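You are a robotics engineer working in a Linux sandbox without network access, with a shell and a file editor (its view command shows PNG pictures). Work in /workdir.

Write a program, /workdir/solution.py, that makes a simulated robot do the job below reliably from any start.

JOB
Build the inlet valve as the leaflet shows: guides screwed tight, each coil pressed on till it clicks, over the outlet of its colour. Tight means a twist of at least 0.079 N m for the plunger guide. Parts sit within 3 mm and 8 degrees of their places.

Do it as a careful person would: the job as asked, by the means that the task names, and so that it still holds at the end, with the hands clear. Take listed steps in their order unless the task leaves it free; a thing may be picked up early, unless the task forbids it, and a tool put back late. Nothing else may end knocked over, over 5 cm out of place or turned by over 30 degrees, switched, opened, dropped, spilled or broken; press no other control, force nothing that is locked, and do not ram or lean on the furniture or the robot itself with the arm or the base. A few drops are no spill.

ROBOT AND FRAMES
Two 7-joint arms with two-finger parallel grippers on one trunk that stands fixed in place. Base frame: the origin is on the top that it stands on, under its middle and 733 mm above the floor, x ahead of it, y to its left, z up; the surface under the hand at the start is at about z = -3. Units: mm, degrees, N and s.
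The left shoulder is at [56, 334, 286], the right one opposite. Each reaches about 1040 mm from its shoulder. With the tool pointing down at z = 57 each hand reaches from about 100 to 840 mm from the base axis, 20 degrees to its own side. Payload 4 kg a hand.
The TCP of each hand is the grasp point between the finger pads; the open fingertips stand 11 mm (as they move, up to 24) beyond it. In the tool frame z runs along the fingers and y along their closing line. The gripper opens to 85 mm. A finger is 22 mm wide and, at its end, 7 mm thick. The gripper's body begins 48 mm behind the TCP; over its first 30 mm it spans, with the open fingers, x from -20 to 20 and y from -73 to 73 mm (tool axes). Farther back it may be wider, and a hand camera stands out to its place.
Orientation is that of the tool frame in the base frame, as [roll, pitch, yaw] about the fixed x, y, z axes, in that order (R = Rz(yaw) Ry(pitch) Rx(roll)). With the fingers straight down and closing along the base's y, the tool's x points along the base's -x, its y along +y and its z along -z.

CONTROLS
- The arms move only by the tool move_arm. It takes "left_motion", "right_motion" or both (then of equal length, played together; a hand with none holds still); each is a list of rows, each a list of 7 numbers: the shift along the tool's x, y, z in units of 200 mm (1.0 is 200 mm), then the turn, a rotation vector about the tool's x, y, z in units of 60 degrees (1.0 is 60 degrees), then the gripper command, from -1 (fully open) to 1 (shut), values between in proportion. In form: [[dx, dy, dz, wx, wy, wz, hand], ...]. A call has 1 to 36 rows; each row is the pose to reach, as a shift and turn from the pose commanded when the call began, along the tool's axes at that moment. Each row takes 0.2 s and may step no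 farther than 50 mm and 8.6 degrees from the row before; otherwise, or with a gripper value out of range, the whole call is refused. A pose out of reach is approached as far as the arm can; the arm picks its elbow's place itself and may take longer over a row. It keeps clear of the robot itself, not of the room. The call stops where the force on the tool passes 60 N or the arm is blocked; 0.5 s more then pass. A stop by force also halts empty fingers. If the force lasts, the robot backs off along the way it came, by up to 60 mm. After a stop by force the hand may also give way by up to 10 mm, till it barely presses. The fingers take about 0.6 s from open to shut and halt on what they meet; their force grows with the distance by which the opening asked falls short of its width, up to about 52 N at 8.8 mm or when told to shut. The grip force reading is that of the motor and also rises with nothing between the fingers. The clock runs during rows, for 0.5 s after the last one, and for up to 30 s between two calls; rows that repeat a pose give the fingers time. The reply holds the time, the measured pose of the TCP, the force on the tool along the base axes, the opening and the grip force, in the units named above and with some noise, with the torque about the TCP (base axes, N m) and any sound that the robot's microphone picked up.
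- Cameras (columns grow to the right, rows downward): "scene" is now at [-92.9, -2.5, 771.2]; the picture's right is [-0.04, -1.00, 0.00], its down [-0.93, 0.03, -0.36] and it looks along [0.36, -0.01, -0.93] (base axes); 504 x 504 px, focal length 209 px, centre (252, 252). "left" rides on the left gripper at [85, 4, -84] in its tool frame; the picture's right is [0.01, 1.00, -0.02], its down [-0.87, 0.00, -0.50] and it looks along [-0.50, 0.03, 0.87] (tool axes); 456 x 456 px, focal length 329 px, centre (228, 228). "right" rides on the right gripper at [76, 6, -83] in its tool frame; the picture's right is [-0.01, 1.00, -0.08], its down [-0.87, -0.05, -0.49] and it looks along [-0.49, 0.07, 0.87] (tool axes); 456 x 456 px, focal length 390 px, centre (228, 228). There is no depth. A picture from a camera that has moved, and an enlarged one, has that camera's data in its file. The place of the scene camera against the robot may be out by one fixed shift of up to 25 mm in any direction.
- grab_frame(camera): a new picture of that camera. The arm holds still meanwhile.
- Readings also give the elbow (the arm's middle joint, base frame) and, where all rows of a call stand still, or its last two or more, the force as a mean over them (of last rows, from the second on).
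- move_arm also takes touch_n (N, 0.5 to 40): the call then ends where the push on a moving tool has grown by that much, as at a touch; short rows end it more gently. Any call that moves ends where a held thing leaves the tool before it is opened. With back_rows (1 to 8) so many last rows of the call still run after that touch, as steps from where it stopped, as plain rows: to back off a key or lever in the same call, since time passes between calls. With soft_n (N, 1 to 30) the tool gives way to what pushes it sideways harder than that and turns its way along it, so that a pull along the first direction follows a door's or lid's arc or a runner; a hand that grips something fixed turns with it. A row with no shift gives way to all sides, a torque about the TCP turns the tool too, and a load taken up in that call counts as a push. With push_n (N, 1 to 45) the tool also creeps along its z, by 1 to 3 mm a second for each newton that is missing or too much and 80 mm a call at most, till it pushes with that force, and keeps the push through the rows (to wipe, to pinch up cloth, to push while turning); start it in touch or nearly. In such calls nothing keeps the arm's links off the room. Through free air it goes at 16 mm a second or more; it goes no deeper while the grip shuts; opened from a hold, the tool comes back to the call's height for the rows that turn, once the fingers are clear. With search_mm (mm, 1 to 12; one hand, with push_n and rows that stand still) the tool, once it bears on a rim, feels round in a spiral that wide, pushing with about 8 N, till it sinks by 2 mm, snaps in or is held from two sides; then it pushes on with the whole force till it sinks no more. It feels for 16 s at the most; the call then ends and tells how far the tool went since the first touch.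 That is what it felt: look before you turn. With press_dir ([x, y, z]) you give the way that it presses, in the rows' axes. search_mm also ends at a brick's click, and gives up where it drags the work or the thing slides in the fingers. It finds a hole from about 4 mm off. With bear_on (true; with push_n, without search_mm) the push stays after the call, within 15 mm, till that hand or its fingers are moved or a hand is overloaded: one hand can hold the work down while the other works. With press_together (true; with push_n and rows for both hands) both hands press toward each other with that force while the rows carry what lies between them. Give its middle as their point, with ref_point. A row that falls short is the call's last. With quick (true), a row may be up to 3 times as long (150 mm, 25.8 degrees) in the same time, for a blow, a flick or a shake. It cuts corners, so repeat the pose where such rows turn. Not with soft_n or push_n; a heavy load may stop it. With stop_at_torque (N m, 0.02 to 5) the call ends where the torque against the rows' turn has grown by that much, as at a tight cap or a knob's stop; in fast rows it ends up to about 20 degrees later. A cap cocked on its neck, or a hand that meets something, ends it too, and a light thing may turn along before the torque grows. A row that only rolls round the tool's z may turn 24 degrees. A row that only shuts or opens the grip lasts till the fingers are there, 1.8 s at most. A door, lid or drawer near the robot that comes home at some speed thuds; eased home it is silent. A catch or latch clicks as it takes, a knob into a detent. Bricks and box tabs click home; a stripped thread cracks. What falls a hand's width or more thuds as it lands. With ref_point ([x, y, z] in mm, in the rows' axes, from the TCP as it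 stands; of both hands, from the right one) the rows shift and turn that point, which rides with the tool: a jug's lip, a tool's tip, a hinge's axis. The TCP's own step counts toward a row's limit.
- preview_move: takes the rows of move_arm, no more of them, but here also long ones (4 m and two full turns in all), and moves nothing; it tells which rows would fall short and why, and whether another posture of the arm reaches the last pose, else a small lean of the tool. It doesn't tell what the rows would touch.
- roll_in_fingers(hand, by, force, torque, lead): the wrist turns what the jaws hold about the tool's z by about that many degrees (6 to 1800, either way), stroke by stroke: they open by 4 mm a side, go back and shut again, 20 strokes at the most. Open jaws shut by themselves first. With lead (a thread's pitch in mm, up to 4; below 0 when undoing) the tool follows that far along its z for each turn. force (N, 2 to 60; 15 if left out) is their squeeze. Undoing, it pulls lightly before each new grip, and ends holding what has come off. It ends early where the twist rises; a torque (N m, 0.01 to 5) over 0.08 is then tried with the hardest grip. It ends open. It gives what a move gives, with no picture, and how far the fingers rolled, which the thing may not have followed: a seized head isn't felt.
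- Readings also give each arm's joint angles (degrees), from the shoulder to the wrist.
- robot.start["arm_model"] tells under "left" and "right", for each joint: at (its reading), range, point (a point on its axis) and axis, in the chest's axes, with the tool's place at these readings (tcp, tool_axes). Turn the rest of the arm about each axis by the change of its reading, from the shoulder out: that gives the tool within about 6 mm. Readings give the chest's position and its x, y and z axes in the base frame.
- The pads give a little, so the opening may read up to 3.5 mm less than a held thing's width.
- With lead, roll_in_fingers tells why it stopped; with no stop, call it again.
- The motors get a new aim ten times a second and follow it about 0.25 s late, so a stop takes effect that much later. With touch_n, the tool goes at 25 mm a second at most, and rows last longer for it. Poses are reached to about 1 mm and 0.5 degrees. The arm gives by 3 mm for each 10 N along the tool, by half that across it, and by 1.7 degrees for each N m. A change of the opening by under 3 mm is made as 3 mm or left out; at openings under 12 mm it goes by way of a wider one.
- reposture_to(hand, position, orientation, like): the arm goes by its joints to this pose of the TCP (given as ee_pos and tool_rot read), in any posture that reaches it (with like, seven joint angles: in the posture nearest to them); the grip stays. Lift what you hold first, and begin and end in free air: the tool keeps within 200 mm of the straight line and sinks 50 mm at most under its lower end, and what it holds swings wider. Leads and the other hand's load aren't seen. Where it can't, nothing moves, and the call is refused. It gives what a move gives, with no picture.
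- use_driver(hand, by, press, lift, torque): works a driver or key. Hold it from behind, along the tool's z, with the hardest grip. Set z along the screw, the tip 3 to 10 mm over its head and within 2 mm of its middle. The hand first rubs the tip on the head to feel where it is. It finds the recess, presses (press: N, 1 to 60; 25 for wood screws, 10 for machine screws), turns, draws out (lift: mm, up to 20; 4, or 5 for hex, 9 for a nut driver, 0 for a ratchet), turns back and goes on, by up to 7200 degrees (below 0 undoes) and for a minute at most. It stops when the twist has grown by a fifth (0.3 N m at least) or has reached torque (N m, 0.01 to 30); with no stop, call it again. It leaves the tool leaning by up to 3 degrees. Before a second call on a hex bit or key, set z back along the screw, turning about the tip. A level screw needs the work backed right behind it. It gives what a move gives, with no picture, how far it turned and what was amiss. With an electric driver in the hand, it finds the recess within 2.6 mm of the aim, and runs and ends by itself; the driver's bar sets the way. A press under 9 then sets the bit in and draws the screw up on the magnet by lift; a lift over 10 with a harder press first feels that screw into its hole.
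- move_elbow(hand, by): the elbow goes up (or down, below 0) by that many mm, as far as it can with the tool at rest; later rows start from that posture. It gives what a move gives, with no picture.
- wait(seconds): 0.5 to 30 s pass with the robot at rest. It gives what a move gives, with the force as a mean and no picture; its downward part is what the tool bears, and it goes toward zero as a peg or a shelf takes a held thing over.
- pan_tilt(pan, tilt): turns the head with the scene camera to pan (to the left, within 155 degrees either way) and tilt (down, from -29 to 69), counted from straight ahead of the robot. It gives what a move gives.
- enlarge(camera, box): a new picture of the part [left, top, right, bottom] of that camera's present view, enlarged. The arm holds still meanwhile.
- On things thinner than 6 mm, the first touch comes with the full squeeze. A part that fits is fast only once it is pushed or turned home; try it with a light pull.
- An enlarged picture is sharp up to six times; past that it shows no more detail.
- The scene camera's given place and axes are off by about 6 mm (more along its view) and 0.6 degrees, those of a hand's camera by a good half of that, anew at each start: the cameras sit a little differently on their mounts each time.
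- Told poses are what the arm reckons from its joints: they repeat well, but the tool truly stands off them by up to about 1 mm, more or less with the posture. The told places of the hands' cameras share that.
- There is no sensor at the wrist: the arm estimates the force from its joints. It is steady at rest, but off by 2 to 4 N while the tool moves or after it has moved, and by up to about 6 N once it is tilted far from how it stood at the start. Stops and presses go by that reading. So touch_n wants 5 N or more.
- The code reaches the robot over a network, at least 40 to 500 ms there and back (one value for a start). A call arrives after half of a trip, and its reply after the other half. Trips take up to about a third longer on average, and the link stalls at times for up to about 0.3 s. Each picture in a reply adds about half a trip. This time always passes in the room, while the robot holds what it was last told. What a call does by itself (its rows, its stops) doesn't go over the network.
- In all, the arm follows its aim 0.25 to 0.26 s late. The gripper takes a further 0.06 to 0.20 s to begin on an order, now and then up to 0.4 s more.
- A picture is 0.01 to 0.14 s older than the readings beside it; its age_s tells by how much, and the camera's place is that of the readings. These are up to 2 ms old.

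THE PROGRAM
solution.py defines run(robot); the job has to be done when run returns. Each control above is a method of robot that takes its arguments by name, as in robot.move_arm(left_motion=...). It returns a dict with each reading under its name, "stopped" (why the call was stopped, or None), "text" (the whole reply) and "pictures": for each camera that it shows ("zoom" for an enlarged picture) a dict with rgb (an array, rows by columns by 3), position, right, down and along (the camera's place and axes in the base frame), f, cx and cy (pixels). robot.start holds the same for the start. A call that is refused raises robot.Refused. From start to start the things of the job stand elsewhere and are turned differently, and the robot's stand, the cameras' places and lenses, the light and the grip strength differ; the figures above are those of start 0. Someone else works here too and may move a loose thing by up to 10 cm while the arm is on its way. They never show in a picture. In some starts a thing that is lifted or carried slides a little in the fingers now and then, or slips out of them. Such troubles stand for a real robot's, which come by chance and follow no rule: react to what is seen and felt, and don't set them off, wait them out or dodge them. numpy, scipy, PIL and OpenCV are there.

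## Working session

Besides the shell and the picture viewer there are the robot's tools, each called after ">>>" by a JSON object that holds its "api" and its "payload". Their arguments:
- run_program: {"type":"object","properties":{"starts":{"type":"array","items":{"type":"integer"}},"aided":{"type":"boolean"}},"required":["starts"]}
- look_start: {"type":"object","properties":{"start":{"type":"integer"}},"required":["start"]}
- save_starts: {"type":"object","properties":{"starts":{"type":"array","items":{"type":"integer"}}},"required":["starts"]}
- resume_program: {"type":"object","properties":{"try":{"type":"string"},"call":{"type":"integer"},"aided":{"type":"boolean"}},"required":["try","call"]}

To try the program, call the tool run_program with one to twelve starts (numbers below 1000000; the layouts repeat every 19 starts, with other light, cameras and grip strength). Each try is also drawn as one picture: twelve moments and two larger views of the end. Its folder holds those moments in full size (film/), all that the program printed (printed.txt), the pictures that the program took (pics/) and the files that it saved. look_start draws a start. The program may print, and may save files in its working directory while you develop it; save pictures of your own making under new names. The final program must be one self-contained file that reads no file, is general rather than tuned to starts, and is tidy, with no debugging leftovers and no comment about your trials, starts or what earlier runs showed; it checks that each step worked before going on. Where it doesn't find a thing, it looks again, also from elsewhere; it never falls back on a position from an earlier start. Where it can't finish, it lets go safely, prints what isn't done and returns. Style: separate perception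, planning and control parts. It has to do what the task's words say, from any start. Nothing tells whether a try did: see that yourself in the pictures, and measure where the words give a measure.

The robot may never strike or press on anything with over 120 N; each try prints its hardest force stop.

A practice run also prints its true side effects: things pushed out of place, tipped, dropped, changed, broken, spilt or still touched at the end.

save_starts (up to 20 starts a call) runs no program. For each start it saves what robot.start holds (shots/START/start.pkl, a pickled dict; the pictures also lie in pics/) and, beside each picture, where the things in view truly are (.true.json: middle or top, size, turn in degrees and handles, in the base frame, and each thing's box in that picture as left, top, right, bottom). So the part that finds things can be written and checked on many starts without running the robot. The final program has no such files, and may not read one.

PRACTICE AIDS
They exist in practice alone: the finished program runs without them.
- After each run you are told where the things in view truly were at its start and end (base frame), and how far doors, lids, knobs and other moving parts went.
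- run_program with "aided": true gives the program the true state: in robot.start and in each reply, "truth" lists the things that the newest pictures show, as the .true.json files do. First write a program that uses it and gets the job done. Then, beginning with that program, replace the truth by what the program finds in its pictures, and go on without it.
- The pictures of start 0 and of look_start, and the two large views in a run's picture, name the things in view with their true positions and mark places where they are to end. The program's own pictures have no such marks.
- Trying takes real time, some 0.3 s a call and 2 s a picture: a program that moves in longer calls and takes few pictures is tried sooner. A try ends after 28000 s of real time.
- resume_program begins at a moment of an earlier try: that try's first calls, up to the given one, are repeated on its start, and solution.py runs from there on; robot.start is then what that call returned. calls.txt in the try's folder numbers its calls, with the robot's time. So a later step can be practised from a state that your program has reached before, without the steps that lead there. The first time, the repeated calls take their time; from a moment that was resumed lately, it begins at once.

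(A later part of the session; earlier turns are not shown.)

```bash
cd /workdir && cat src/c2_find.py
```

```text
WORK_LOW, WORK_HIGH = np.array([-260.0, -640.0]), np.array([800.0, 640.0])
HUES = {"red": (-40, 14), "orange": (14, 45), "green": (85, 180), "blue": (180, 265)}
COARSE = dict(reaches=(6.0, 3.0, 1.5, 1.0, 0.7), spacing=2.0)
FINE = dict(reaches=(1.0, 0.7, 0.5, 0.4), spacing=0.5)
CLOSE_UP = 5.0                              # pixels a mm at which edges are fitted
CLEAR, LIKELY, FAINT = 0.58, 0.42, 0.33     # shares of a part's edges that show where it is


@dataclass(eq=False)
class Part:
    """A loose part as it was last seen, with a score near 1 where that was sure."""
    kind: Kind
    colour: str
    pose: Pose
    score: float

    @property
    def tilt(self):
        return angle_between(self.pose.axis, Z)

    @property
    def middle(self):
        return self.kind.middle(self.pose)

    def covers(self, other):
        return self.kind.model.distance(self.pose.to_local((*other.middle[:2], self.middle[2]))) < 2.5


def best_of(scored, count=1):
    """The pairs (thing, score) with the highest scores."""
    return sorted(scored, key=lambda item: -item[1])[:count]


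def find_fixture(view, model, around, reach, yaws, lean=ORIGIN):
    """Searches the table around a pose for a large thing: by its low edges first, then by all of them."""
    table = around.p[2]
    coarse, fine = (view.levelled(table, scale, WORK_LOW, WORK_HIGH) for scale in (0.3, 0.6))
    for other, at in view.cover:
        coarse.edge_field[coarse.silhouette(other, at, 4)] = 0.0
    guesses = []
    for yaw in yaws:
        pose = around.nudged((0, 0, 0), yaw * Z) @ lean
        template = coarse.edge_template(model, pose, 3.0, below=table + 60.0)
        guesses += [(pose.shifted(shift), score)
                    for shift, score in coarse.matches(coarse.edge_field, template, pose.p, reach, 4)]
    guesses = [(pose.shifted(shift), score) for pose, _ in best_of(guesses, 60)
               for shift, score in fine.matches(fine.edge_field, fine.edge_template(model, pose, 3.0), pose.p, 20.0)]
    fits = [(*fit_pose(view, model, pose, (20, 20, 0), (0, 0, 10), **COARSE), score) for pose, score in best_of(guesses, 5)]
    return best_of((pose, (share + score) / 2) for pose, share, score in fits)[0]


def find_near(view, model, pose, reach):
    """The pose in which a fixture appears to a camera whose place is only roughly known."""
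    flat = view.levelled(pose.p[2], 0.6, pose.p[:2] - 220.0, pose.p[:2] + 220.0)
    flat.edge_field[~flat.shown] = 0.0
    guesses = [(at.shifted(shift), score) for at in (pose.shifted(rise * Z) for rise in (-12.0, 0.0, 12.0))
               for shift, score in flat.matches(flat.edge_field, flat.edge_template(model, at, 2.0), at.p, reach)]
    fits = [fit_pose(view, model, at, (10, 10, 10), (0.5, 0.5, 3), reaches=(4, 2.5, 1.5, 1, 0.6, 0.4), spacing=1.5)
            for at, _ in guesses]
    return best_of(fits + [(pose, 0.0)])[0]


def hand_eye(sightings, valve, level):
    """The error of a hand camera's told place and the valve's true pose, from views of it in several postures.

    Each sighting is a view and the valve's pose as it appears there; `level` is the table's height.
    """
    spots = [view.outline(VALVE, seen, 10.0)[0] for view, seen in sightings]

    def misses(x):
        error, pose = ORIGIN.nudged(x[:3], x[3:6]), valve.nudged(x[6:9], x[9] * Z)
        out = [x[:6] / (3.0, 3.0, 5.0, 0.3, 0.3, 0.3), [20.0 * (pose.p[2] - level)]]
        for (view, seen), points in zip(sightings, spots):
            measured = view.camera.to_local(seen.to_world(points))
            expected = (view.told @ error).to_local(pose.to_world(points))
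            out.append((expected[:, :2] * measured[:, 2:] / expected[:, 2:] - measured[:, :2]).ravel())
        return np.concatenate(out)

    x = least_squares(misses, np.zeros(10)).x
    return ORIGIN.nudged(x[:3], x[3:6]), valve.nudged(x[6:9], x[9] * Z)


def hues_of(pixels):
    hue, saturation, _ = cv2.cvtColor(np.float32(pixels)[None], cv2.COLOR_RGB2HSV)[0].T
    return (hue + 60.0) % 360.0 - 60.0, saturation


def colour_of(pixels):
    """The name of the colour that most of these RGB pixels have."""
    hue, saturation = hues_of(pixels)
    strong = saturation > np.where((hue > 85) & (hue < 265), 0.35, 0.55)
    shares = {name: np.mean(strong & (hue > low) & (hue <= high)) for name, (low, high) in HUES.items()}
    name = max(shares, key=shares.get)
    return name if shares[name] > 0.3 else "plain"


def outlet_colours(views, valve):
    """The colour of each seat's outlet collar."""
    patch = Box(COLLAR - (2.0, 3.0, 0.1), COLLAR + (2.0, 3.0, 0.1)).surface(1.0)
    seen = []
    for seat in SEATS:
        points = valve.to_world(seat + patch)
        rgb = np.vstack([view.rgb[tuple(np.int32(view.project(points[view.clear(points)])).T[::-1])]
                         for view in views]).mean(axis=0)
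        seen.append(dict(zip(("red", "green", "blue"), rgb / rgb.sum())))
    return max(permutations(COIL.colours), key=lambda order: sum(s[colour] for s, colour in zip(seen, order)))


def standing_out(flat, ground, scale):
    """Which pixels of a level surface differ clearly from the surface's own colour around them."""
    light = np.log(cv2.GaussianBlur(flat.rgb, (0, 0), 0.7 * scale) + 4.0)
    tones = np.dstack([light.mean(axis=2), -np.diff(light, axis=2)])
    off_centre = norm(np.argwhere(ground) - flat.size[::-1] / 2)
    tones -= np.median(tones[ground][off_centre <= np.percentile(off_centre, 30)], axis=0)
    deviation = 3.0 * norm(tones / (0.6, 0.15, 0.15))
    for _ in range(2):
        plain = ground & (deviation < 3.0)
        if plain.sum() < 50:
            break
        weighted = cv2.resize(np.dstack([tones, np.ones_like(tones[..., 0])]) * plain[..., None], None,
                              fx=0.125, fy=0.125, interpolation=cv2.INTER_AREA)
        around = cv2.resize(cv2.GaussianBlur(weighted, (0, 0), 2.5 * scale), flat.size)
        excess = tones - around[..., :3] / (around[..., 3:] + 1e-4)
        scatter = np.cov(excess[plain][::5].T) + np.diag([0.12, 0.012, 0.015]) ** 2
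        deviation = norm(excess @ np.linalg.cholesky(np.linalg.inv(scatter)))
    return ground & (deviation > 6.0)


class PartFinder:
    """Finds the loose parts that a view shows within a rectangle of the table."""
    PATCH, LARGEST = 60.0, 140.0

    def __init__(self, view, scene, low, high, scale):
        self.view, self.scene, self.scale = view, scene, scale
        self.flat = flat = view.levelled(scene.table, scale, low, high)
        self.free = flat.shown.copy()
        for model, pose in view.cover:
            self.free &= ~flat.silhouette(model, pose, 2.0 * scale)
        self.board, rack = flat.silhouette(BOARD, scene.valve), flat.silhouette(RACK, scene.rack)
        self.odd, self.known = np.zeros_like(self.free), np.zeros_like(self.free)
        for ground in (self.board, ~self.board & ~rack):
            inner = self.free & (cv2.erode(np.uint8(ground), disc(1.5 * scale)) > 0)
            if inner.sum() > 600 * scale ** 2:
                self.odd |= standing_out(flat, inner, scale)
                self.known |= inner
        _, labels, stats, _ = self._blobs(self.odd)
        vast = (stats[:, 2:4].max(axis=1) > self.LARGEST * scale)[labels] & (labels > 0)
        self.known &= cv2.dilate(np.uint8(vast), disc(2 * scale)) == 0
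        self.odd &= self.known

    def _blobs(self, mask):
        return cv2.connectedComponentsWithStats(cv2.morphologyEx(np.uint8(mask), cv2.MORPH_OPEN, disc(1.2 * self.scale)))

    def shows(self, points, room, bare=False):
        """Which points are in plain sight, or even on bare ground, with so many mm around them."""
        pixels = self.flat.project(points)
        inside = self.flat.holds(pixels)
        cols, rows = np.int32(pixels[inside]).T
        depth = cv2.distanceTransform(np.pad(np.uint8(self.known & ~self.odd if bare else self.free), 1), cv2.DIST_L2, 3)
        inside[inside] = depth[rows + 1, cols + 1] > room * self.scale
        return inside

    def parts(self):
        """All that may be a part, each with a score near 1 where it is sure."""
        found, left = self._racked_plungers(), self.odd.copy()
        for part in found:
            left &= ~self.flat.silhouette(part.kind.model, part.pose, 3.0 * self.scale)
        for _ in range(30):
            count, labels, stats, _ = self._blobs(left)
            areas = stats[1:, cv2.CC_STAT_AREA] / self.scale ** 2
            if count < 2 or areas.max() < 20.0:
                break
            taken = blob = labels == areas.argmax() + 1
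            for part, score in best_of(self._guesses(blob, left)):
                covered = self.flat.silhouette(part.kind.model, part.pose, 3.0 * self.scale)
                if score > 0.35 and (covered & blob).any():
                    found.append(part)
                    taken = covered
            left &= ~taken
        return found

    def _guesses(self, blob, left):
        """Resting parts that may account for a blob, or for a piece of it."""
        depth = cv2.distanceTransform(np.uint8(blob), cv2.DIST_L2, 3)
        core = np.argwhere(depth >= 0.6 * depth.max())
        seed = core[norm(core - core.mean(axis=0)).argmin()][::-1]
        half = int(self.PATCH * self.scale)
        patch = self.flat.cropped(seed - half, 2 * half)
        evidence = np.float32(left) - np.float32(self.known & ~self.odd)
        image = np.dstack([patch.edge_field, cv2.getRectSubPix(evidence, patch.size, tuple(seed - 0.5))])
        around = cv2.circle(np.zeros(blob.shape, np.uint8), seed, half // 4, 1, -1) > 0
        colour, area = colour_of(self.flat.rgb[blob & around]), blob.sum() / self.scale ** 2
        for kind, rise in product(KINDS, (0.0, BOARD_TOP) if (self.board & blob).any() else (0.0,)):
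            if colour not in kind.colours or area < 0.2 * kind.body.radius * kind.length:
                continue
            level = self.scene.table + rise
            aim = self.flat.on_plane(seed, level + min(kind.length / 2, kind.body.radius))
            for tilt, spin in kind.rests:
                for yaw in range(0, 360, 15) if tilt % 180 or kind.terminals else (0,):
                    pose = kind.resting(*aim[:2], level, yaw, tilt, spin)
                    for shift, score in patch.matches(image, self._template(patch, kind.model, pose), aim, 18.0):
                        score -= 0.05 * (tilt > 135)
                        if self.scene.over_board(aim + shift) == bool(rise):
                            yield Part(kind, colour, pose.shifted(shift), score), score

    def _template(self, patch, model, pose):
        inside = patch.silhouette(model, pose)
        grown = [cv2.dilate(np.uint8(inside), disc(mm * self.scale)) > 0 for mm in (1.5, 4.5)]
        rim = grown[1] & ~grown[0]
        region = inside / max(inside.sum(), 1) * 0.4 - rim / max(rim.sum(), 1) * 0.3
        return np.dstack([0.5 * patch.edge_template(model, pose, 1.5), np.float32(region)])

    def _racked_plungers(self):
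        """Plungers that stand in the rack or on it, found by their edges alone."""
        rack, view = self.scene.rack, View(self.view.rgb, self.view.camera, self.view.f, self.view.centre)
        view.cover = self.view.cover + [(RACK, rack)]
        guesses = []
        for y in range(-64, 65, 16):
            pose = Pose(rack.to_world((0.0, y, RACK_FLOOR)))
            if view.clear(pose.to_world([(0, 0, 10), (0, 0, 26)])).all():
                template = view.edge_template(PLUNGER.model, pose, 0.8)
                guesses += [(pose.shifted(shift), score)
                            for shift, score in view.matches(view.edge_field, template, pose.p, 10.0)]
        found = []
        for pose, _ in best_of(guesses, 6):
            pose, share = fit_pose(view, PLUNGER.model, pose, (2, 2, 0.3), (1, 1, 0))
            if share > 0.25 and all(norm(pose.p - part.pose.p) > 10.0 for part in found):
                found.append(Part(PLUNGER, "plain", pose, 0.4 + share))
        left = len(SEATS) - sum(step.kind is PLUNGER for step in self.scene.fitted)
        return sorted(found, key=lambda part: -part.score)[:2 * left]


def slid(view, model, guesses, reach, up, count):
    """The best of some guesses at a model's pose, each slid across `up` to where it matches a view."""
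    scored = []
    for pose in guesses:
        middle = pose.to_world(model.middle)
        template = view.edge_template(model, pose, 2.5 / view.pixels_per_mm(middle))
        matches = view.matches(view.edge_field, template, middle, reach, 2, up)
        scored += [(pose.shifted(by), score) for by, score in matches]
    return [pose for pose, _ in best_of(scored, count)]


def best_fit(view, kind, guesses, reach, shift, rotation, frame, up=Z):
    """Slides guesses at a part's pose to where they match a view, and fits the best of them."""
    fits = [fit_pose(view, kind.model, pose, shift, rotation, frame, **FINE)
            for pose in slid(view, kind.model, guesses, reach, up, 12)]
    return best_of(fits + [(guesses[0], 0.0)])[0]


def tipped(kind, pose, frame, turns):
    """A part's pose after each of some turns about its middle, given along the frame's axes."""
    pivot = Pose(kind.middle(pose), frame)
    return [pivot.nudged(ORIGIN.p, rotvec) @ pivot.inverse() @ pose for rotvec in turns]


def triangulate(views, points):
    """The point nearest to the views' lines of sight through these points."""
    rays = [unit(point - view.camera.p) for view, point in zip(views, points)]
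    across = [np.eye(3) - np.outer(ray, ray) for ray in rays]
    return np.linalg.solve(sum(across), sum(matrix @ point for matrix, point in zip(across, points)))


def refine_by_two(first, second, kind, pose):
    """A part's pose in the first view, moved along that line of sight to where the second view shows it too."""
    sight, up = (unit(view.camera.p - kind.middle(pose)) for view in (first, second))
    guesses = [pose.shifted(mm * sight) for mm in range(-14, 15, 2)]
    other, share = best_fit(second, kind, guesses, 1.5, (2.0, 2.0, 0.0), (3.0, 3.0, 3.0), swing(Z, up), up)
    middle, mean = triangulate((first, second), (kind.middle(pose), kind.middle(other))), pose.toward(other, 0.5)
    return mean.shifted(middle - kind.middle(mean)), share


def find_terminals(views, kind, poses):
    """The one of some poses of a coil, spun about its axis, in which most of its terminals' edges show."""
    def support(view, pose):
        points, pixels, normals = view.outline(kind.model, pose, 0.7)
        own = kind.body.distance(points) > 0.3
        reach = 0.5 * view.pixels_per_mm(pose.p)
        return np.sum(view.nearest_edges(pixels[own], normals[own], reach)[1] - 0.4) if own.any() else 0.0

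    spun = [(pose @ Pose(ORIGIN.p, turn(Z, spin)), 8.0 * (spin == 0)) for pose in poses for spin in range(0, 360, 3)]
    return best_of((pose, head_start + sum(support(view, pose) for view in views)) for pose, head_start in spun)[0][0]


def refine_resting(view, kind, pose, reach):
    """The exact pose of a part that rests on a known level, and the share of its edges that show there."""
    frame, rotation = pose.R, (0.5, 0.5, 10.0 * bool(kind.terminals))
    if abs(pose.axis[2]) < 0.95:
        frame, rotation = turn(Z, Pose(ORIGIN.p, frame[:, ::-1]).yaw), (0.0, 0.3, 10.0)
    yaws = np.outer(np.unique(rotation[2] * np.linspace(-1.2, 1.2, 9)), Z)
    pose, share = best_fit(view, kind, tipped(kind, pose, frame, yaws), reach, (2.0, 2.0, 0.0), rotation, frame)
    if kind.terminals and (spun := find_terminals([view], kind, [pose])).turn_to(pose) > 1.0:
        return fit_pose(view, kind.model, spun, (2.0, 2.0, 0.0), rotation, frame, **FINE)
    return pose, share


def refine_freely(first, second, kind, pose):
    """The same from two views, for a part that may be turned any way and lie higher than expected."""
    def doubt(fit):
        return 0.04 + 0.1 * min(angle_between(fit.axis, pose.axis) / 45.0, 1.0)

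    plain, up = replace(kind, terminals=()), unit(first.camera.p - kind.middle(pose))
    guesses = tipped(kind, pose, ORIGIN.R, [to_rotvec(swing(pose.axis, axis)) for axis in sphere(400)])
    fits = [fit_pose(first, plain.model, guess, (3, 3, 6), (8, 8, 8), swing(Z, up), (2.0, 1.2, 0.7, 0.5, 0.4), 0.5)
            for guess in slid(first.shrunk(first.size[0] // 3), plain.model, guesses, 12.0, up, 30)]
    unlike = [fit_pose(first, plain.model, pose, (2, 2, 0), (3, 3, 3), **FINE)]
    for fit in best_of(fits, len(fits)):
        if all(angle_between(fit[0].axis, other.axis) > 10.0 for other, _ in unlike[1:]):
            unlike.append(fit)
    both = [(*refine_by_two(first, second, plain, fit), share) for fit, share in unlike[:4]]
    best, share = best_of((fit, min(shares) - doubt(fit)) for fit, *shares in both)[0]
    ways_up = tipped(kind, best, best.R, (ORIGIN.p, 180.0 * X))
    if kind is PLUNGER:
        return max(ways_up, key=lambda way: way.axis[2]), share
    return find_terminals((first, second), kind, ways_up) if kind.terminals else best, share


def refine_held(view, kind, pose, tool, squash):
    """The exact pose of a part between the fingers, and the share of its edges that show there.

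    A soft part has lost the share `squash` of its width. One view cannot tell how far away the part is,
    so that is left as it was.
    """
    spin = 1.0 + 3.0 * bool(kind.terminals)
    pose = Pose(pose.p, pose.R - squash * np.outer(tool.R[:, 1], tool.R[:, 1] @ pose.R))
    fit = best_fit(view, kind, [pose], 1.5, (0.6, 0.4, 0.0), (0.2, 0.7, spin), tool.R, -tool.axis)
    if fit[1] < CLEAR:
        frame = swing(tool.axis, kind.middle(pose) - view.camera.p) @ tool.R
        guesses = [turned.shifted(mm * frame[:, 0]) for mm in range(-10, 11, 2)
                   for turned in tipped(kind, pose, frame, np.outer(range(-30, 31, 5), Y))]
        slid = best_fit(view, kind, guesses, 1.0, (1.0, 0.4, 0.0), (0.2, 3.0, spin), frame, -frame[:, 2])
        fit = slid if slid[1] > fit[1] + 0.12 else fit
    left, _, right = np.linalg.svd(fit[0].R)
    return Pose(fit[0].p, left @ right), fit[1]


class Scene:
    """What is known of the table and of the things on it."""
    SURE = 0.62

    def __init__(self, valve, leaflet):
        self.valve, self.leaflet, self.rack = valve, leaflet, None
        self.fitted, self.loose, self.doubtful, self.mistaken = {}, [], [], []
        self.last_fall = valve.p
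        self.bare, self.unseen = np.empty((0, 3)), np.empty((0, 3))
        self.manifold, self.assembly = MANIFOLD, VALVE

    @property
    def table(self):
        return self.valve.p[2]

    def over_board(self, point):
        return BOARD.distance(self.valve.to_local(point) * (1, 1, 0) + Z) < 0.0

    def over_rack(self, point):
        return RACK.distance(self.rack.to_local(point) * (1, 1, 0) + Z) < 0.0

    def note_fitted(self, step, height):
        """Notes the height at which a step's part sits in the valve, or None where it does not."""
        self.fitted.pop(step, None)
        if height is not None:
            self.fitted[step] = [shape.moved(step.place + height * Z) for shape in step.kind.model.shapes]
        self.manifold = Model(*MANIFOLD.shapes, *(shape for shapes in self.fitted.values() for shape in shapes))
        self.assembly = Model(*BOARD.shapes, *self.manifold.shapes)

    def tall_things(self):
        return [(self.manifold, self.valve), (LEAFLET_BULK, self.leaflet), (MAST, ORIGIN)]

    def fixtures(self):
        wall = (WALL, self.leaflet @ LEAFLET_LEAN.inverse())
        return self.tall_things() + [(BOARD, self.valve), wall] + ([(RACK, self.rack)] if self.rack else [])

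    def parts(self, but=None):
        return [(part.kind.model, part.pose) for part in self.loose if part is not but]

    def things(self):
        return self.fixtures() + self.parts()

    def take_in(self, finder):
        """Replaces what was believed to lie in the finder's sight by what it sees there."""
        def out_of_sight(part):
            return not finder.shows(part.middle[None], part.kind.model.radius)[0]

        found = finder.parts()
        for part, other in product(found, self.mistaken):
            part.score -= 0.3 * (part.colour == other.colour and norm(part.middle - other.middle) < 10.0)
        sure = [part for part in found if part.score >= self.SURE]
        known = sure + [old for old in filter(out_of_sight, self.loose)
                        if all(norm(old.middle - new.middle) > 12.0 for new in sure if new.kind is old.kind)]
        self.loose = [part for part in known
                      if not any(other.score > part.score and other.covers(part) for other in known)]
        self.doubtful = [*filter(out_of_sight, self.doubtful), *(part for part in found if 0.35 < part.score < self.SURE)]
        self.unseen = self.unseen[~finder.shows(self.unseen, 10.0)]

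    def leads(self, step):
        """Yields where a step's part may yet be, the likeliest first: a spot, and what was half seen there or None."""
        def far_fetched(part):
            return norm(part.middle - self.last_fall) - 800.0 * (part.score - 0.35) - 150.0 * (part.kind is step.kind)

        leads = [(far_fetched(part), part.middle, part) for part in self.doubtful if part.colour == step.colour]
        leads += [(norm(spot - self.last_fall) + 100.0, spot, None) for spot in self.unseen]
        for _, spot, part in sorted(leads, key=lambda lead: lead[0]):
            if part or (norm(self.unseen - spot) < 1.0).any():
                yield spot, part

    def suppose(self, step, spot):
        """The part near a spot that may be a step's, or None. Something only half seen is taken for it, too."""
        near = [(part, part.score) for part in self.wanted(step) + self.doubtful
                if part.colour == step.colour and norm(part.middle - spot) < 25.0]
        part = best_of(near)[0][0] if near else None
        if part in self.doubtful:
            self.doubtful.remove(part)
            pose = part.pose.shifted(part.middle - step.kind.middle(part.pose))
            rise = part.kind.lowest(part.pose) - step.kind.lowest(pose)
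            self.loose.append(part := replace(part, kind=step.kind, pose=pose.shifted(rise * Z)))
        return part

    def dismiss(self, part):
        """Forgets what was taken for a part, and is wary of seeing the same again."""
        self.forget(part)
        self.mistaken.append(part)

    def forget(self, part):
        self.loose = [other for other in self.loose if other is not part]

    def wanted(self, step):
        return [part for part in self.loose if part.kind is step.kind and part.colour == step.colour]
```

```bash
cd /workdir && cat src/b2_kit.py src/c_core.py
```

```text
# ======================================================================== the kit and the robot's bulk

# The valve's frame lies on the table under the middle seat, with x toward the inlet.
SEATS = [np.array([0.0, y, 0.0]) for y in (52.0, 0.0, -52.0)]
SEAT_RIM = 50.8
INLET = np.array([56.0, 0.0, 0.0])
COLLAR = np.array([-22.5, 0.0, 35.0])
BOARD_TOP = 14.2
BOARD = Model(Box((-60, -105, 0), (80, 105, BOARD_TOP)))
MANIFOLD = Model(
    *[Lathe([(0, 38), (14.1, 38), (14.1, 40.1), (11.2, 42.5), (11.1, 50.6), (9.6, SEAT_RIM), (8.7, 49.2), (8.6, 45.8),
             (1.4, 45.8), (0, 45.8)], seat[:2], rims=(2, 4, 6, 8)) for seat in SEATS],
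    Lathe([(0, 17), (13.2, 17), (13.2, 57.6), (11.15, 58), (9.9, 56.8), (9.9, 44), (0, 44)], INLET[:2], (2, 3, 4)),
    Box((-16.6, -71.4, 16.8), (16.4, 71.4, 38.3)), Box((15, -12.8, 16.8), (50, 12.8, 34.2)),
    Box((-9, -90, 17.6), (9, 90, 18.6)),
    *[Box(seat + (-46, -7.8, 19), seat + (-17, 7.8, 35.5), plain=True) for seat in SEATS],
    *[Lathe([(0, 14), (3.25, 14), (3.25, 15.3), (0, 15.3)], (x, y), rims=(2,)) for x in (-50, 70) for y in (-95, 95)])
VALVE = Model(*BOARD.shapes, *MANIFOLD.shapes)

RACK = Model(Box((-13.1, -58, 0), (13.1, 58, 11.3)), Box((-13.1, 57.5, 0), (13.1, 70, 3.6)),
             Box((-13.1, -57.5, 0), (13.1, -70, 3.6)))
RACK_FLOOR = 4.0

# The leaflet's frame lies in the middle of its lower edge, with z up the sheet.
LEAFLET_LEAN = Pose(np.zeros(3), turn(Y, 28.0))
LEAFLET = Model(Box((0, -210, 0), (1, 210, 299)),
                *[Rod((0, y, 7), (0, y, 270)) for y in (-201, -100.5, 0, 100.5, 201)],
                *[Rod((0, -201, z), (0, 201, z)) for z in (7, 139, 270)])
LEAFLET_BULK = Model(Box((-2, -216, -2), (25, 216, 305)), Box((0, -216, -2), (100, 216, 200)))
WALL = Model(Box((215, -1500, 0), (400, 1500, 1500)))


@dataclass(eq=False)
class Kind:
    """A kind of part. Heights count from its foot, as it stands the right way up."""
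    name: str
    body: Lathe
    colours: tuple
    rests: tuple        # the (tilt, spin) in which it can rest on a table
    hold: float         # height of the fingertips when it is gripped by its top
    waist: float        # and how high the fingers reach when it is gripped by its foot
    squeeze: float      # by how much the opening asked falls short of its width
    entry: float        # its foot's height over the table where it first meets the valve
    stop: float         # where a light push ends
    home: float         # and where it finally sits
    terminals: tuple = ()

    def __post_init__(self):
        self.model = Model(self.body, *self.terminals)
        self.length = self.body.top
        self.width = self.width_between(self.hold, self.length)

    def width_between(self, low, high):
        return 2.0 * max(r for r, bottom, top in self.body.drums if bottom < high and top > low)

    def middle(self, pose):
        return pose.advanced(self.length / 2).p

    def lowest(self, pose):
        return pose.to_world(self.model.corners)[:, 2].min()

    def resting(self, x, y, level, yaw, tilt=0.0, spin=0.0):
        """Its pose when it rests on a level with its middle over (x, y)."""
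        R = turn(Y, tilt) @ turn(Z, spin)
        low = (self.model.corners @ R[2]).min() + 0.04 * self.body.radius * abs(R[0, 2])
        return Pose.flat(x, y, level, yaw) @ Pose(np.array([-R[0, 2] * self.length / 2, 0.0, -low]), R)


DIAPHRAGM = Kind(
    "diaphragm",
    Lathe([(0, 0), (7.2, 0), (8.07, 1.1), (8.07, 3.4), (5.8, 4.2), (5.8, 13.75), (5.4, 14), (4.3, 14), (3.35, 13.2),
           (3.35, 6), (0, 6)], rims=(2, 3, 4, 5, 7, 8)),
    colours=("plain",), rests=((0, 0), (103, 0), (180, 0)),
    hold=7.5, waist=5.0, squeeze=8.0, entry=SEAT_RIM, stop=46.0, home=46.0)
PLUNGER = Kind(
    "plunger",
    Lathe([(0, 0), (2.1, 0), (3.1, 1.2), (3.1, 24.8), (2.1, 26), (0, 26)]),
    colours=("plain",), rests=((0, 0), (90, 0)),
    hold=15.0, waist=12.0, squeeze=6.2, entry=60.0, stop=52.0, home=52.0)
GUIDE = Kind(
    "guide",
    Lathe([(11.45, 1), (12.6, 0), (14.05, 0.45), (14.3, 1.5), (14.3, 17.3), (13.5, 18.1), (7.25, 18.1), (7.25, 44.5),
           (5.6, 46.1), (0, 46.1), (0, 43), (4, 43), (4, 18), (6.5, 12), (11.4, 12)], rims=(0, 2, 4, 6, 7, 8)),
    colours=("plain",), rests=((0, 0), (103, 0), (90, 0)),
    hold=26.0, waist=18.0, squeeze=10.0, entry=72.0, stop=46.0, home=43.0)
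COIL = Kind(
    "coil",
    Lathe([(7.55, 0), (14.4, 0), (15.4, 1), (15.4, 24.9), (14.35, 26), (7.9, 26), (7.55, 25.6)], rims=(0, 2, 3, 4, 6)),
    colours=("red", "green", "blue"), rests=((0, 0), (90, 68), (90, -68), (90, 180), (172, 180)),
    hold=10.0, waist=7.5, squeeze=10.5, entry=89.1, stop=62.0, home=61.0,
    terminals=(Box((14.5, -8, 9), (20.9, 8, 22)), Box((14.3, 4.1, 22), (20.7, 4.9, 30.3)),
               Box((14.3, -4.1, 22), (20.7, -4.9, 30.3))))
SIEVE = Kind(
    "sieve",
    Lathe([(0, 0), (9.5, 0), (9.5, 11), (12.45, 11), (12.45, 20), (8.35, 20), (8.35, 11), (0, 11)], rims=(1, 3, 4, 5)),
    colours=("orange",), rests=((0, 0), (90, 0), (75, 0), (180, 0)),
    hold=13.0, waist=9.0, squeeze=6.0, entry=58.0, stop=47.0, home=47.0)
KINDS = (DIAPHRAGM, PLUNGER, GUIDE, COIL, SIEVE)
THREAD_LEAD = 1.5
TIGHT = 0.079       # N m

MAST = Model(Lathe([(0, -10), (54, -10), (54, 55), (40, 70), (36, 90), (0, 90)]), Box((-95, -29, 86), (72, 29, 106)),
             Lathe([(0, 86), (34, 86), (34, 114), (0, 114)], (-85, 0)), Rod((-2, 0, 110), (-150, 0, 760), 20.0))


def fingertip(opening):
    """How far the fingertips stand beyond the TCP."""
    return np.sqrt(57.5 ** 2 - (opening / 2 - 5.5) ** 2) - 33.0


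@lru_cache
def hand_model(opening, whole=True):
    """The gripper in the tool frame, fingertips first: all of it, or only what its own camera can see."""
    y, z = opening / 2, fingertip(opening)
    finger = [((-11, y, z - 38), (11, y + 7, z)), ((-7, y + 7, z - 42), (7, y + 14, z - 8)),
              ((-13, y, z - 56), (13, y + 35, z - 40)), ((-10, 30, -97), (10, 76, z - 56))]
    boxes = [Box(np.multiply(low, (1, s, 1)), np.multiply(high, (1, s, 1))) for low, high in finger for s in (1, -1)]
    behind = [Box((-56, -15, -126), (-30, 15, -86)), Box((-38, -38, -175), (38, 38, -100)),
              Box((66, -17, -137), (100, 17, -86)), Box((0, -48, -175), (80, 48, -137))]
    return Model(*boxes, Box((-20, -42, -100), (20, 42, -48)), *(behind if whole else ()))


# ======================================================================== perception


class View:
    """A picture with the place of its camera. `cover` lists (model, pose) of things that may block the sight."""
    TONES = np.array([[0.33, 0.33, 0.33], [1.0, -1.0, 0.0], [0.4, 0.4, -0.8]], np.float32)

    def __init__(self, rgb, camera, f, centre, cover=()):
        self.rgb, self.camera, self.f, self.centre = np.asarray(rgb, np.float32), camera, f, np.asarray(centre, float)
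        self.told, self.cover = camera, list(cover)
        self.size = np.array(self.rgb.shape[1::-1])
        self.tones = np.log(cv2.GaussianBlur(self.rgb, (0, 0), 0.7) + 0.25 * self.rgb.mean() + 1.0) @ self.TONES.T

    @staticmethod
    def of(picture):
        axes = Rotation.from_matrix(np.array([picture["right"], picture["down"], picture["along"]], float).T)
        return View(picture["rgb"], Pose(np.array(picture["position"], float), axes.as_matrix()), picture["f"],
                    (picture["cx"] - 0.5, picture["cy"] - 0.5))

    def project(self, points):
        local = self.camera.to_local(points)
        return self.centre + self.f * local[..., :2] / np.maximum(local[..., 2:], 1.0)

    def on_plane(self, pixels, height, up=Z):
        """Where the lines of sight through these pixels meet the plane at a height along `up`."""
        xy = (np.asarray(pixels, float) - self.centre) / self.f
        rays = np.concatenate([xy, np.ones(xy.shape[:-1] + (1,))], -1) @ self.camera.R.T
        return self.camera.p + rays * (height - self.camera.p @ up) / np.minimum(rays @ up, -1e-3)[..., None]

    def pixels_per_mm(self, point):
        return self.f / max(self.camera.to_local(point)[2], 1.0)

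    def holds(self, pixels, border=2.0):
        return np.all((pixels > border) & (pixels < self.size - 1 - border), axis=-1)

    def levelled(self, z, scale, low, high):
        """The same sight redrawn as from straight above: a rectangle on the level z, at `scale` pixels a mm."""
        eye = self.camera.p
        camera, f, centre = Pose(eye, np.array([-Y, -X, -Z]).T), scale * (eye[2] - z), scale * (high - eye[:2])[::-1]
        rows, cols = np.indices(np.ceil(scale * (high - low)).astype(int))
        pixels = self.project(np.dstack([high[0] - rows / scale, high[1] - cols / scale, np.full(rows.shape, z)]))
        shrink = self.f / (eye[2] - z) / scale
        source = cv2.GaussianBlur(self.rgb, (0, 0), 0.35 * shrink) if shrink > 1.5 else self.rgb
        rgb = cv2.remap(source, pixels.astype(np.float32), None, cv2.INTER_LINEAR, borderMode=cv2.BORDER_REPLICATE)
        view = View(rgb, camera, f, centre)
        view.shown = self.holds(pixels, 0.0)
        return view

    def shrunk(self, size):
        share = size / self.size[0]
        rgb = cv2.resize(self.rgb, (size, size), interpolation=cv2.INTER_AREA)
        return View(rgb, self.camera, share * self.f, share * (self.centre + 0.5) - 0.5, self.cover)

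    def cropped(self, corner, size):
        rgb = cv2.getRectSubPix(self.rgb, (size, size), tuple(corner + (size - 1) / 2))
        return View(rgb, self.camera, self.f, self.centre - corner)

    def silhouette(self, model, pose, grow=0):
        mask = np.zeros(self.size[::-1], np.uint8)
        for hull in model.hulls:
            points = pose.to_world(hull)
            if self.camera.to_local(points)[:, 2].min() > 5.0:
                cv2.fillConvexPoly(mask, cv2.convexHull(np.rint(8 * self.project(points)).astype(np.int32)), 1, shift=3)
        return (cv2.dilate(mask, disc(grow)) if grow else mask) > 0

    def clear(self, points, of=None):
        """Which points lie in the picture with nothing in front of them; `of` is the model that they belong to."""
        shown = self.holds(self.project(points))
        for other, at in self.cover:
            if other is not of and shown.any():
                shown[shown] = ~other.hides(at.to_local(points[shown]), at.to_local(self.camera.p))
        return shown

    def outline(self, model, pose, spacing):
        """The model's visible edge points (model frame), their pixels, and the edges' normals in the picture."""
        points, tangents = model.edges(pose.to_local(self.camera.p), spacing)
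        shown = self.clear(pose.to_world(points), model)
        points, tangents = points[shown], tangents[shown]
        pixels = self.project(pose.to_world(points))
        along = unit(self.project(pose.to_world(points + 0.1 * tangents)) - pixels)
        return points, pixels, along[:, ::-1] * [1, -1]

    @cached_property
    def edge_field(self):
        """Edge directions as doubled-angle vectors, of a length near 1 at a clear edge."""
        gx, gy = (cv2.Sobel(self.tones, -1, *d, scale=0.125) for d in ((1, 0), (0, 1)))
        xx, xy, yy = ((a * b).sum(axis=2) for a, b in ((gx, gx), (gx, gy), (gy, gy)))
        floor = max(0.02 ** 2, 6.0 * float(np.median(xx + yy)))
        return cv2.GaussianBlur(np.dstack([xx - yy, 2 * xy]) / (xx + yy + floor)[..., None], (0, 0), 0.6)

    def edge_template(self, model, pose, spacing, below=np.inf):
        """The model's edges under a height, in the form of the edge field."""
        points, pixels, normals = self.outline(model, pose, spacing)
        keep = pose.to_world(points)[:, 2] < below
        (cols, rows), (nx, ny) = np.rint(pixels[keep]).astype(int).T, normals[keep].T
        template = np.zeros_like(self.edge_field)
        np.add.at(template, (rows, cols), np.column_stack([nx * nx - ny * ny, 2 * nx * ny]) / max(keep.sum(), 1))
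        return template

    def matches(self, image, template, point, reach, count=1, up=Z):
        """Slides a template over an image by up to `reach` mm: the best level shifts of `point`, with scores."""
        steps = int(np.ceil(reach * self.pixels_per_mm(point)))
        left, top, width, height = cv2.boundingRect(template.any(axis=2).astype(np.uint8))
        window = cv2.warpAffine(image, np.float32([[1, 0, steps - left], [0, 1, steps - top]]),
                                (width + 2 * steps, height + 2 * steps), flags=cv2.INTER_NEAREST)
        for rank in range(count if width else 0):
            if not rank:
                scores = cv2.matchTemplate(window, template[top:top + height, left:left + width], cv2.TM_CCORR)
            _, score, _, best = cv2.minMaxLoc(scores)
            cv2.circle(scores, best, 10, -1.0, -1)
            yield self.on_plane(self.project(point) + best - steps, point @ up, up) - point, score

    def nearest_edges(self, pixels, normals, reach):
        """For each point the step along its normal (pixels) to the best edge within reach, and its clearness."""
        pitch = max(0.5, reach / 12.0)
        steps = np.arange(-np.ceil(reach / pitch) - 2, np.ceil(reach / pitch) + 3) * pitch
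        line = pixels[:, None] + steps[:, None] * normals[:, None]
        aside = (normals[:, ::-1] * [1, -1])[:, None]
        left, profile, right = (cv2.remap(self.tones, (line + k * aside).astype(np.float32), None, cv2.INTER_CUBIC,
                                          borderMode=cv2.BORDER_REPLICATE) for k in (-1.5, 0.0, 1.5))
        profile = (left + profile + right) / 3.0
        slope = norm(profile[:, 2:] - profile[:, :-2]) / (2 * pitch)
        before, middle, after = slope[:, :-2], slope[:, 1:-1], slope[:, 2:]
        clearness = middle ** 2 / (middle ** 2 + norm(right - left)[:, 2:-2] ** 2 + 0.015 ** 2)
        clearness *= (middle >= before) & (middle > after)
        best = np.arange(len(pixels)), (middle * clearness * np.exp(-(steps[2:-2] / reach) ** 2)).argmax(axis=1)
        bend = np.minimum(before[best] - 2 * middle[best] + after[best], -1e-9)
        offset = steps[2:-2][best[1]] + pitch * np.clip(0.5 * (before[best] - after[best]) / bend, -0.5, 0.5)
        return offset, clearness[best]


def disc(radius):
    return cv2.getStructuringElement(cv2.MORPH_ELLIPSE, (2 * int(radius) + 1,) * 2)


def weakest_share(normals, found):
    """The share of some edge points that were found, for the direction across them in which it is least."""
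    spread = normals.T @ normals
    return float(eigvalsh(normals.T @ (found[:, None] * normals), spread + 0.01 * np.trace(spread) * np.eye(2))[0])


def fit_pose(view, model, pose, shift, rotation, frame=np.eye(3), reaches=(1.5, 0.8, 0.4, 0.3), spacing=0.8):
    """Fits a model's edges to a view. Returns its pose and the share of its edges that were found there.

    `shift` and `rotation` say how far it is expected to stray along and about the frame's axes; `reaches`
    how far an edge is sought in each round.
    """
    middle = pose.to_world(model.middle)
    scale = view.pixels_per_mm(middle)
    stiffness = np.diag((0.3 / np.maximum([*shift, *rotation], 1e-3)) ** 2)

    def moved(x):
        R = from_rotvec(frame @ x[3:])
        return Pose(middle + frame @ x[:3] + R @ (pose.p - middle), R @ pose.R)

    def misses(x):
        return (np.sum((view.project(moved(x).to_world(points)) - pixels) * normals, axis=1) - offset) / scale

    x = np.zeros(6)
    for reach in reaches:
        points, pixels, normals = view.outline(model, moved(x), spacing)
        if len(points) < 12:
            return pose, 0.0
        offset, clearness = view.nearest_edges(pixels, normals, max(reach * scale, 1.5))
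        grain, miss, step = max(0.25 * reach, 0.15, 0.4 / scale), misses(x), np.zeros(6)
        J = np.column_stack([(misses(x + 0.01 * e) - miss) / 0.01 for e in np.eye(6)])
        for widen in (4.0, 2.0, 1.5, 1.0, 1.0):
            weight = clearness / (1.0 + ((miss + J @ step) / (widen * grain)) ** 2) ** 2
            step = -np.linalg.solve(J.T @ (weight[:, None] * J) + stiffness, J.T @ (weight * miss) + stiffness @ x)
        x = x + step
    return moved(x), weakest_share(normals, clearness * (np.abs(miss + J @ step) < 2.0 * grain))
```

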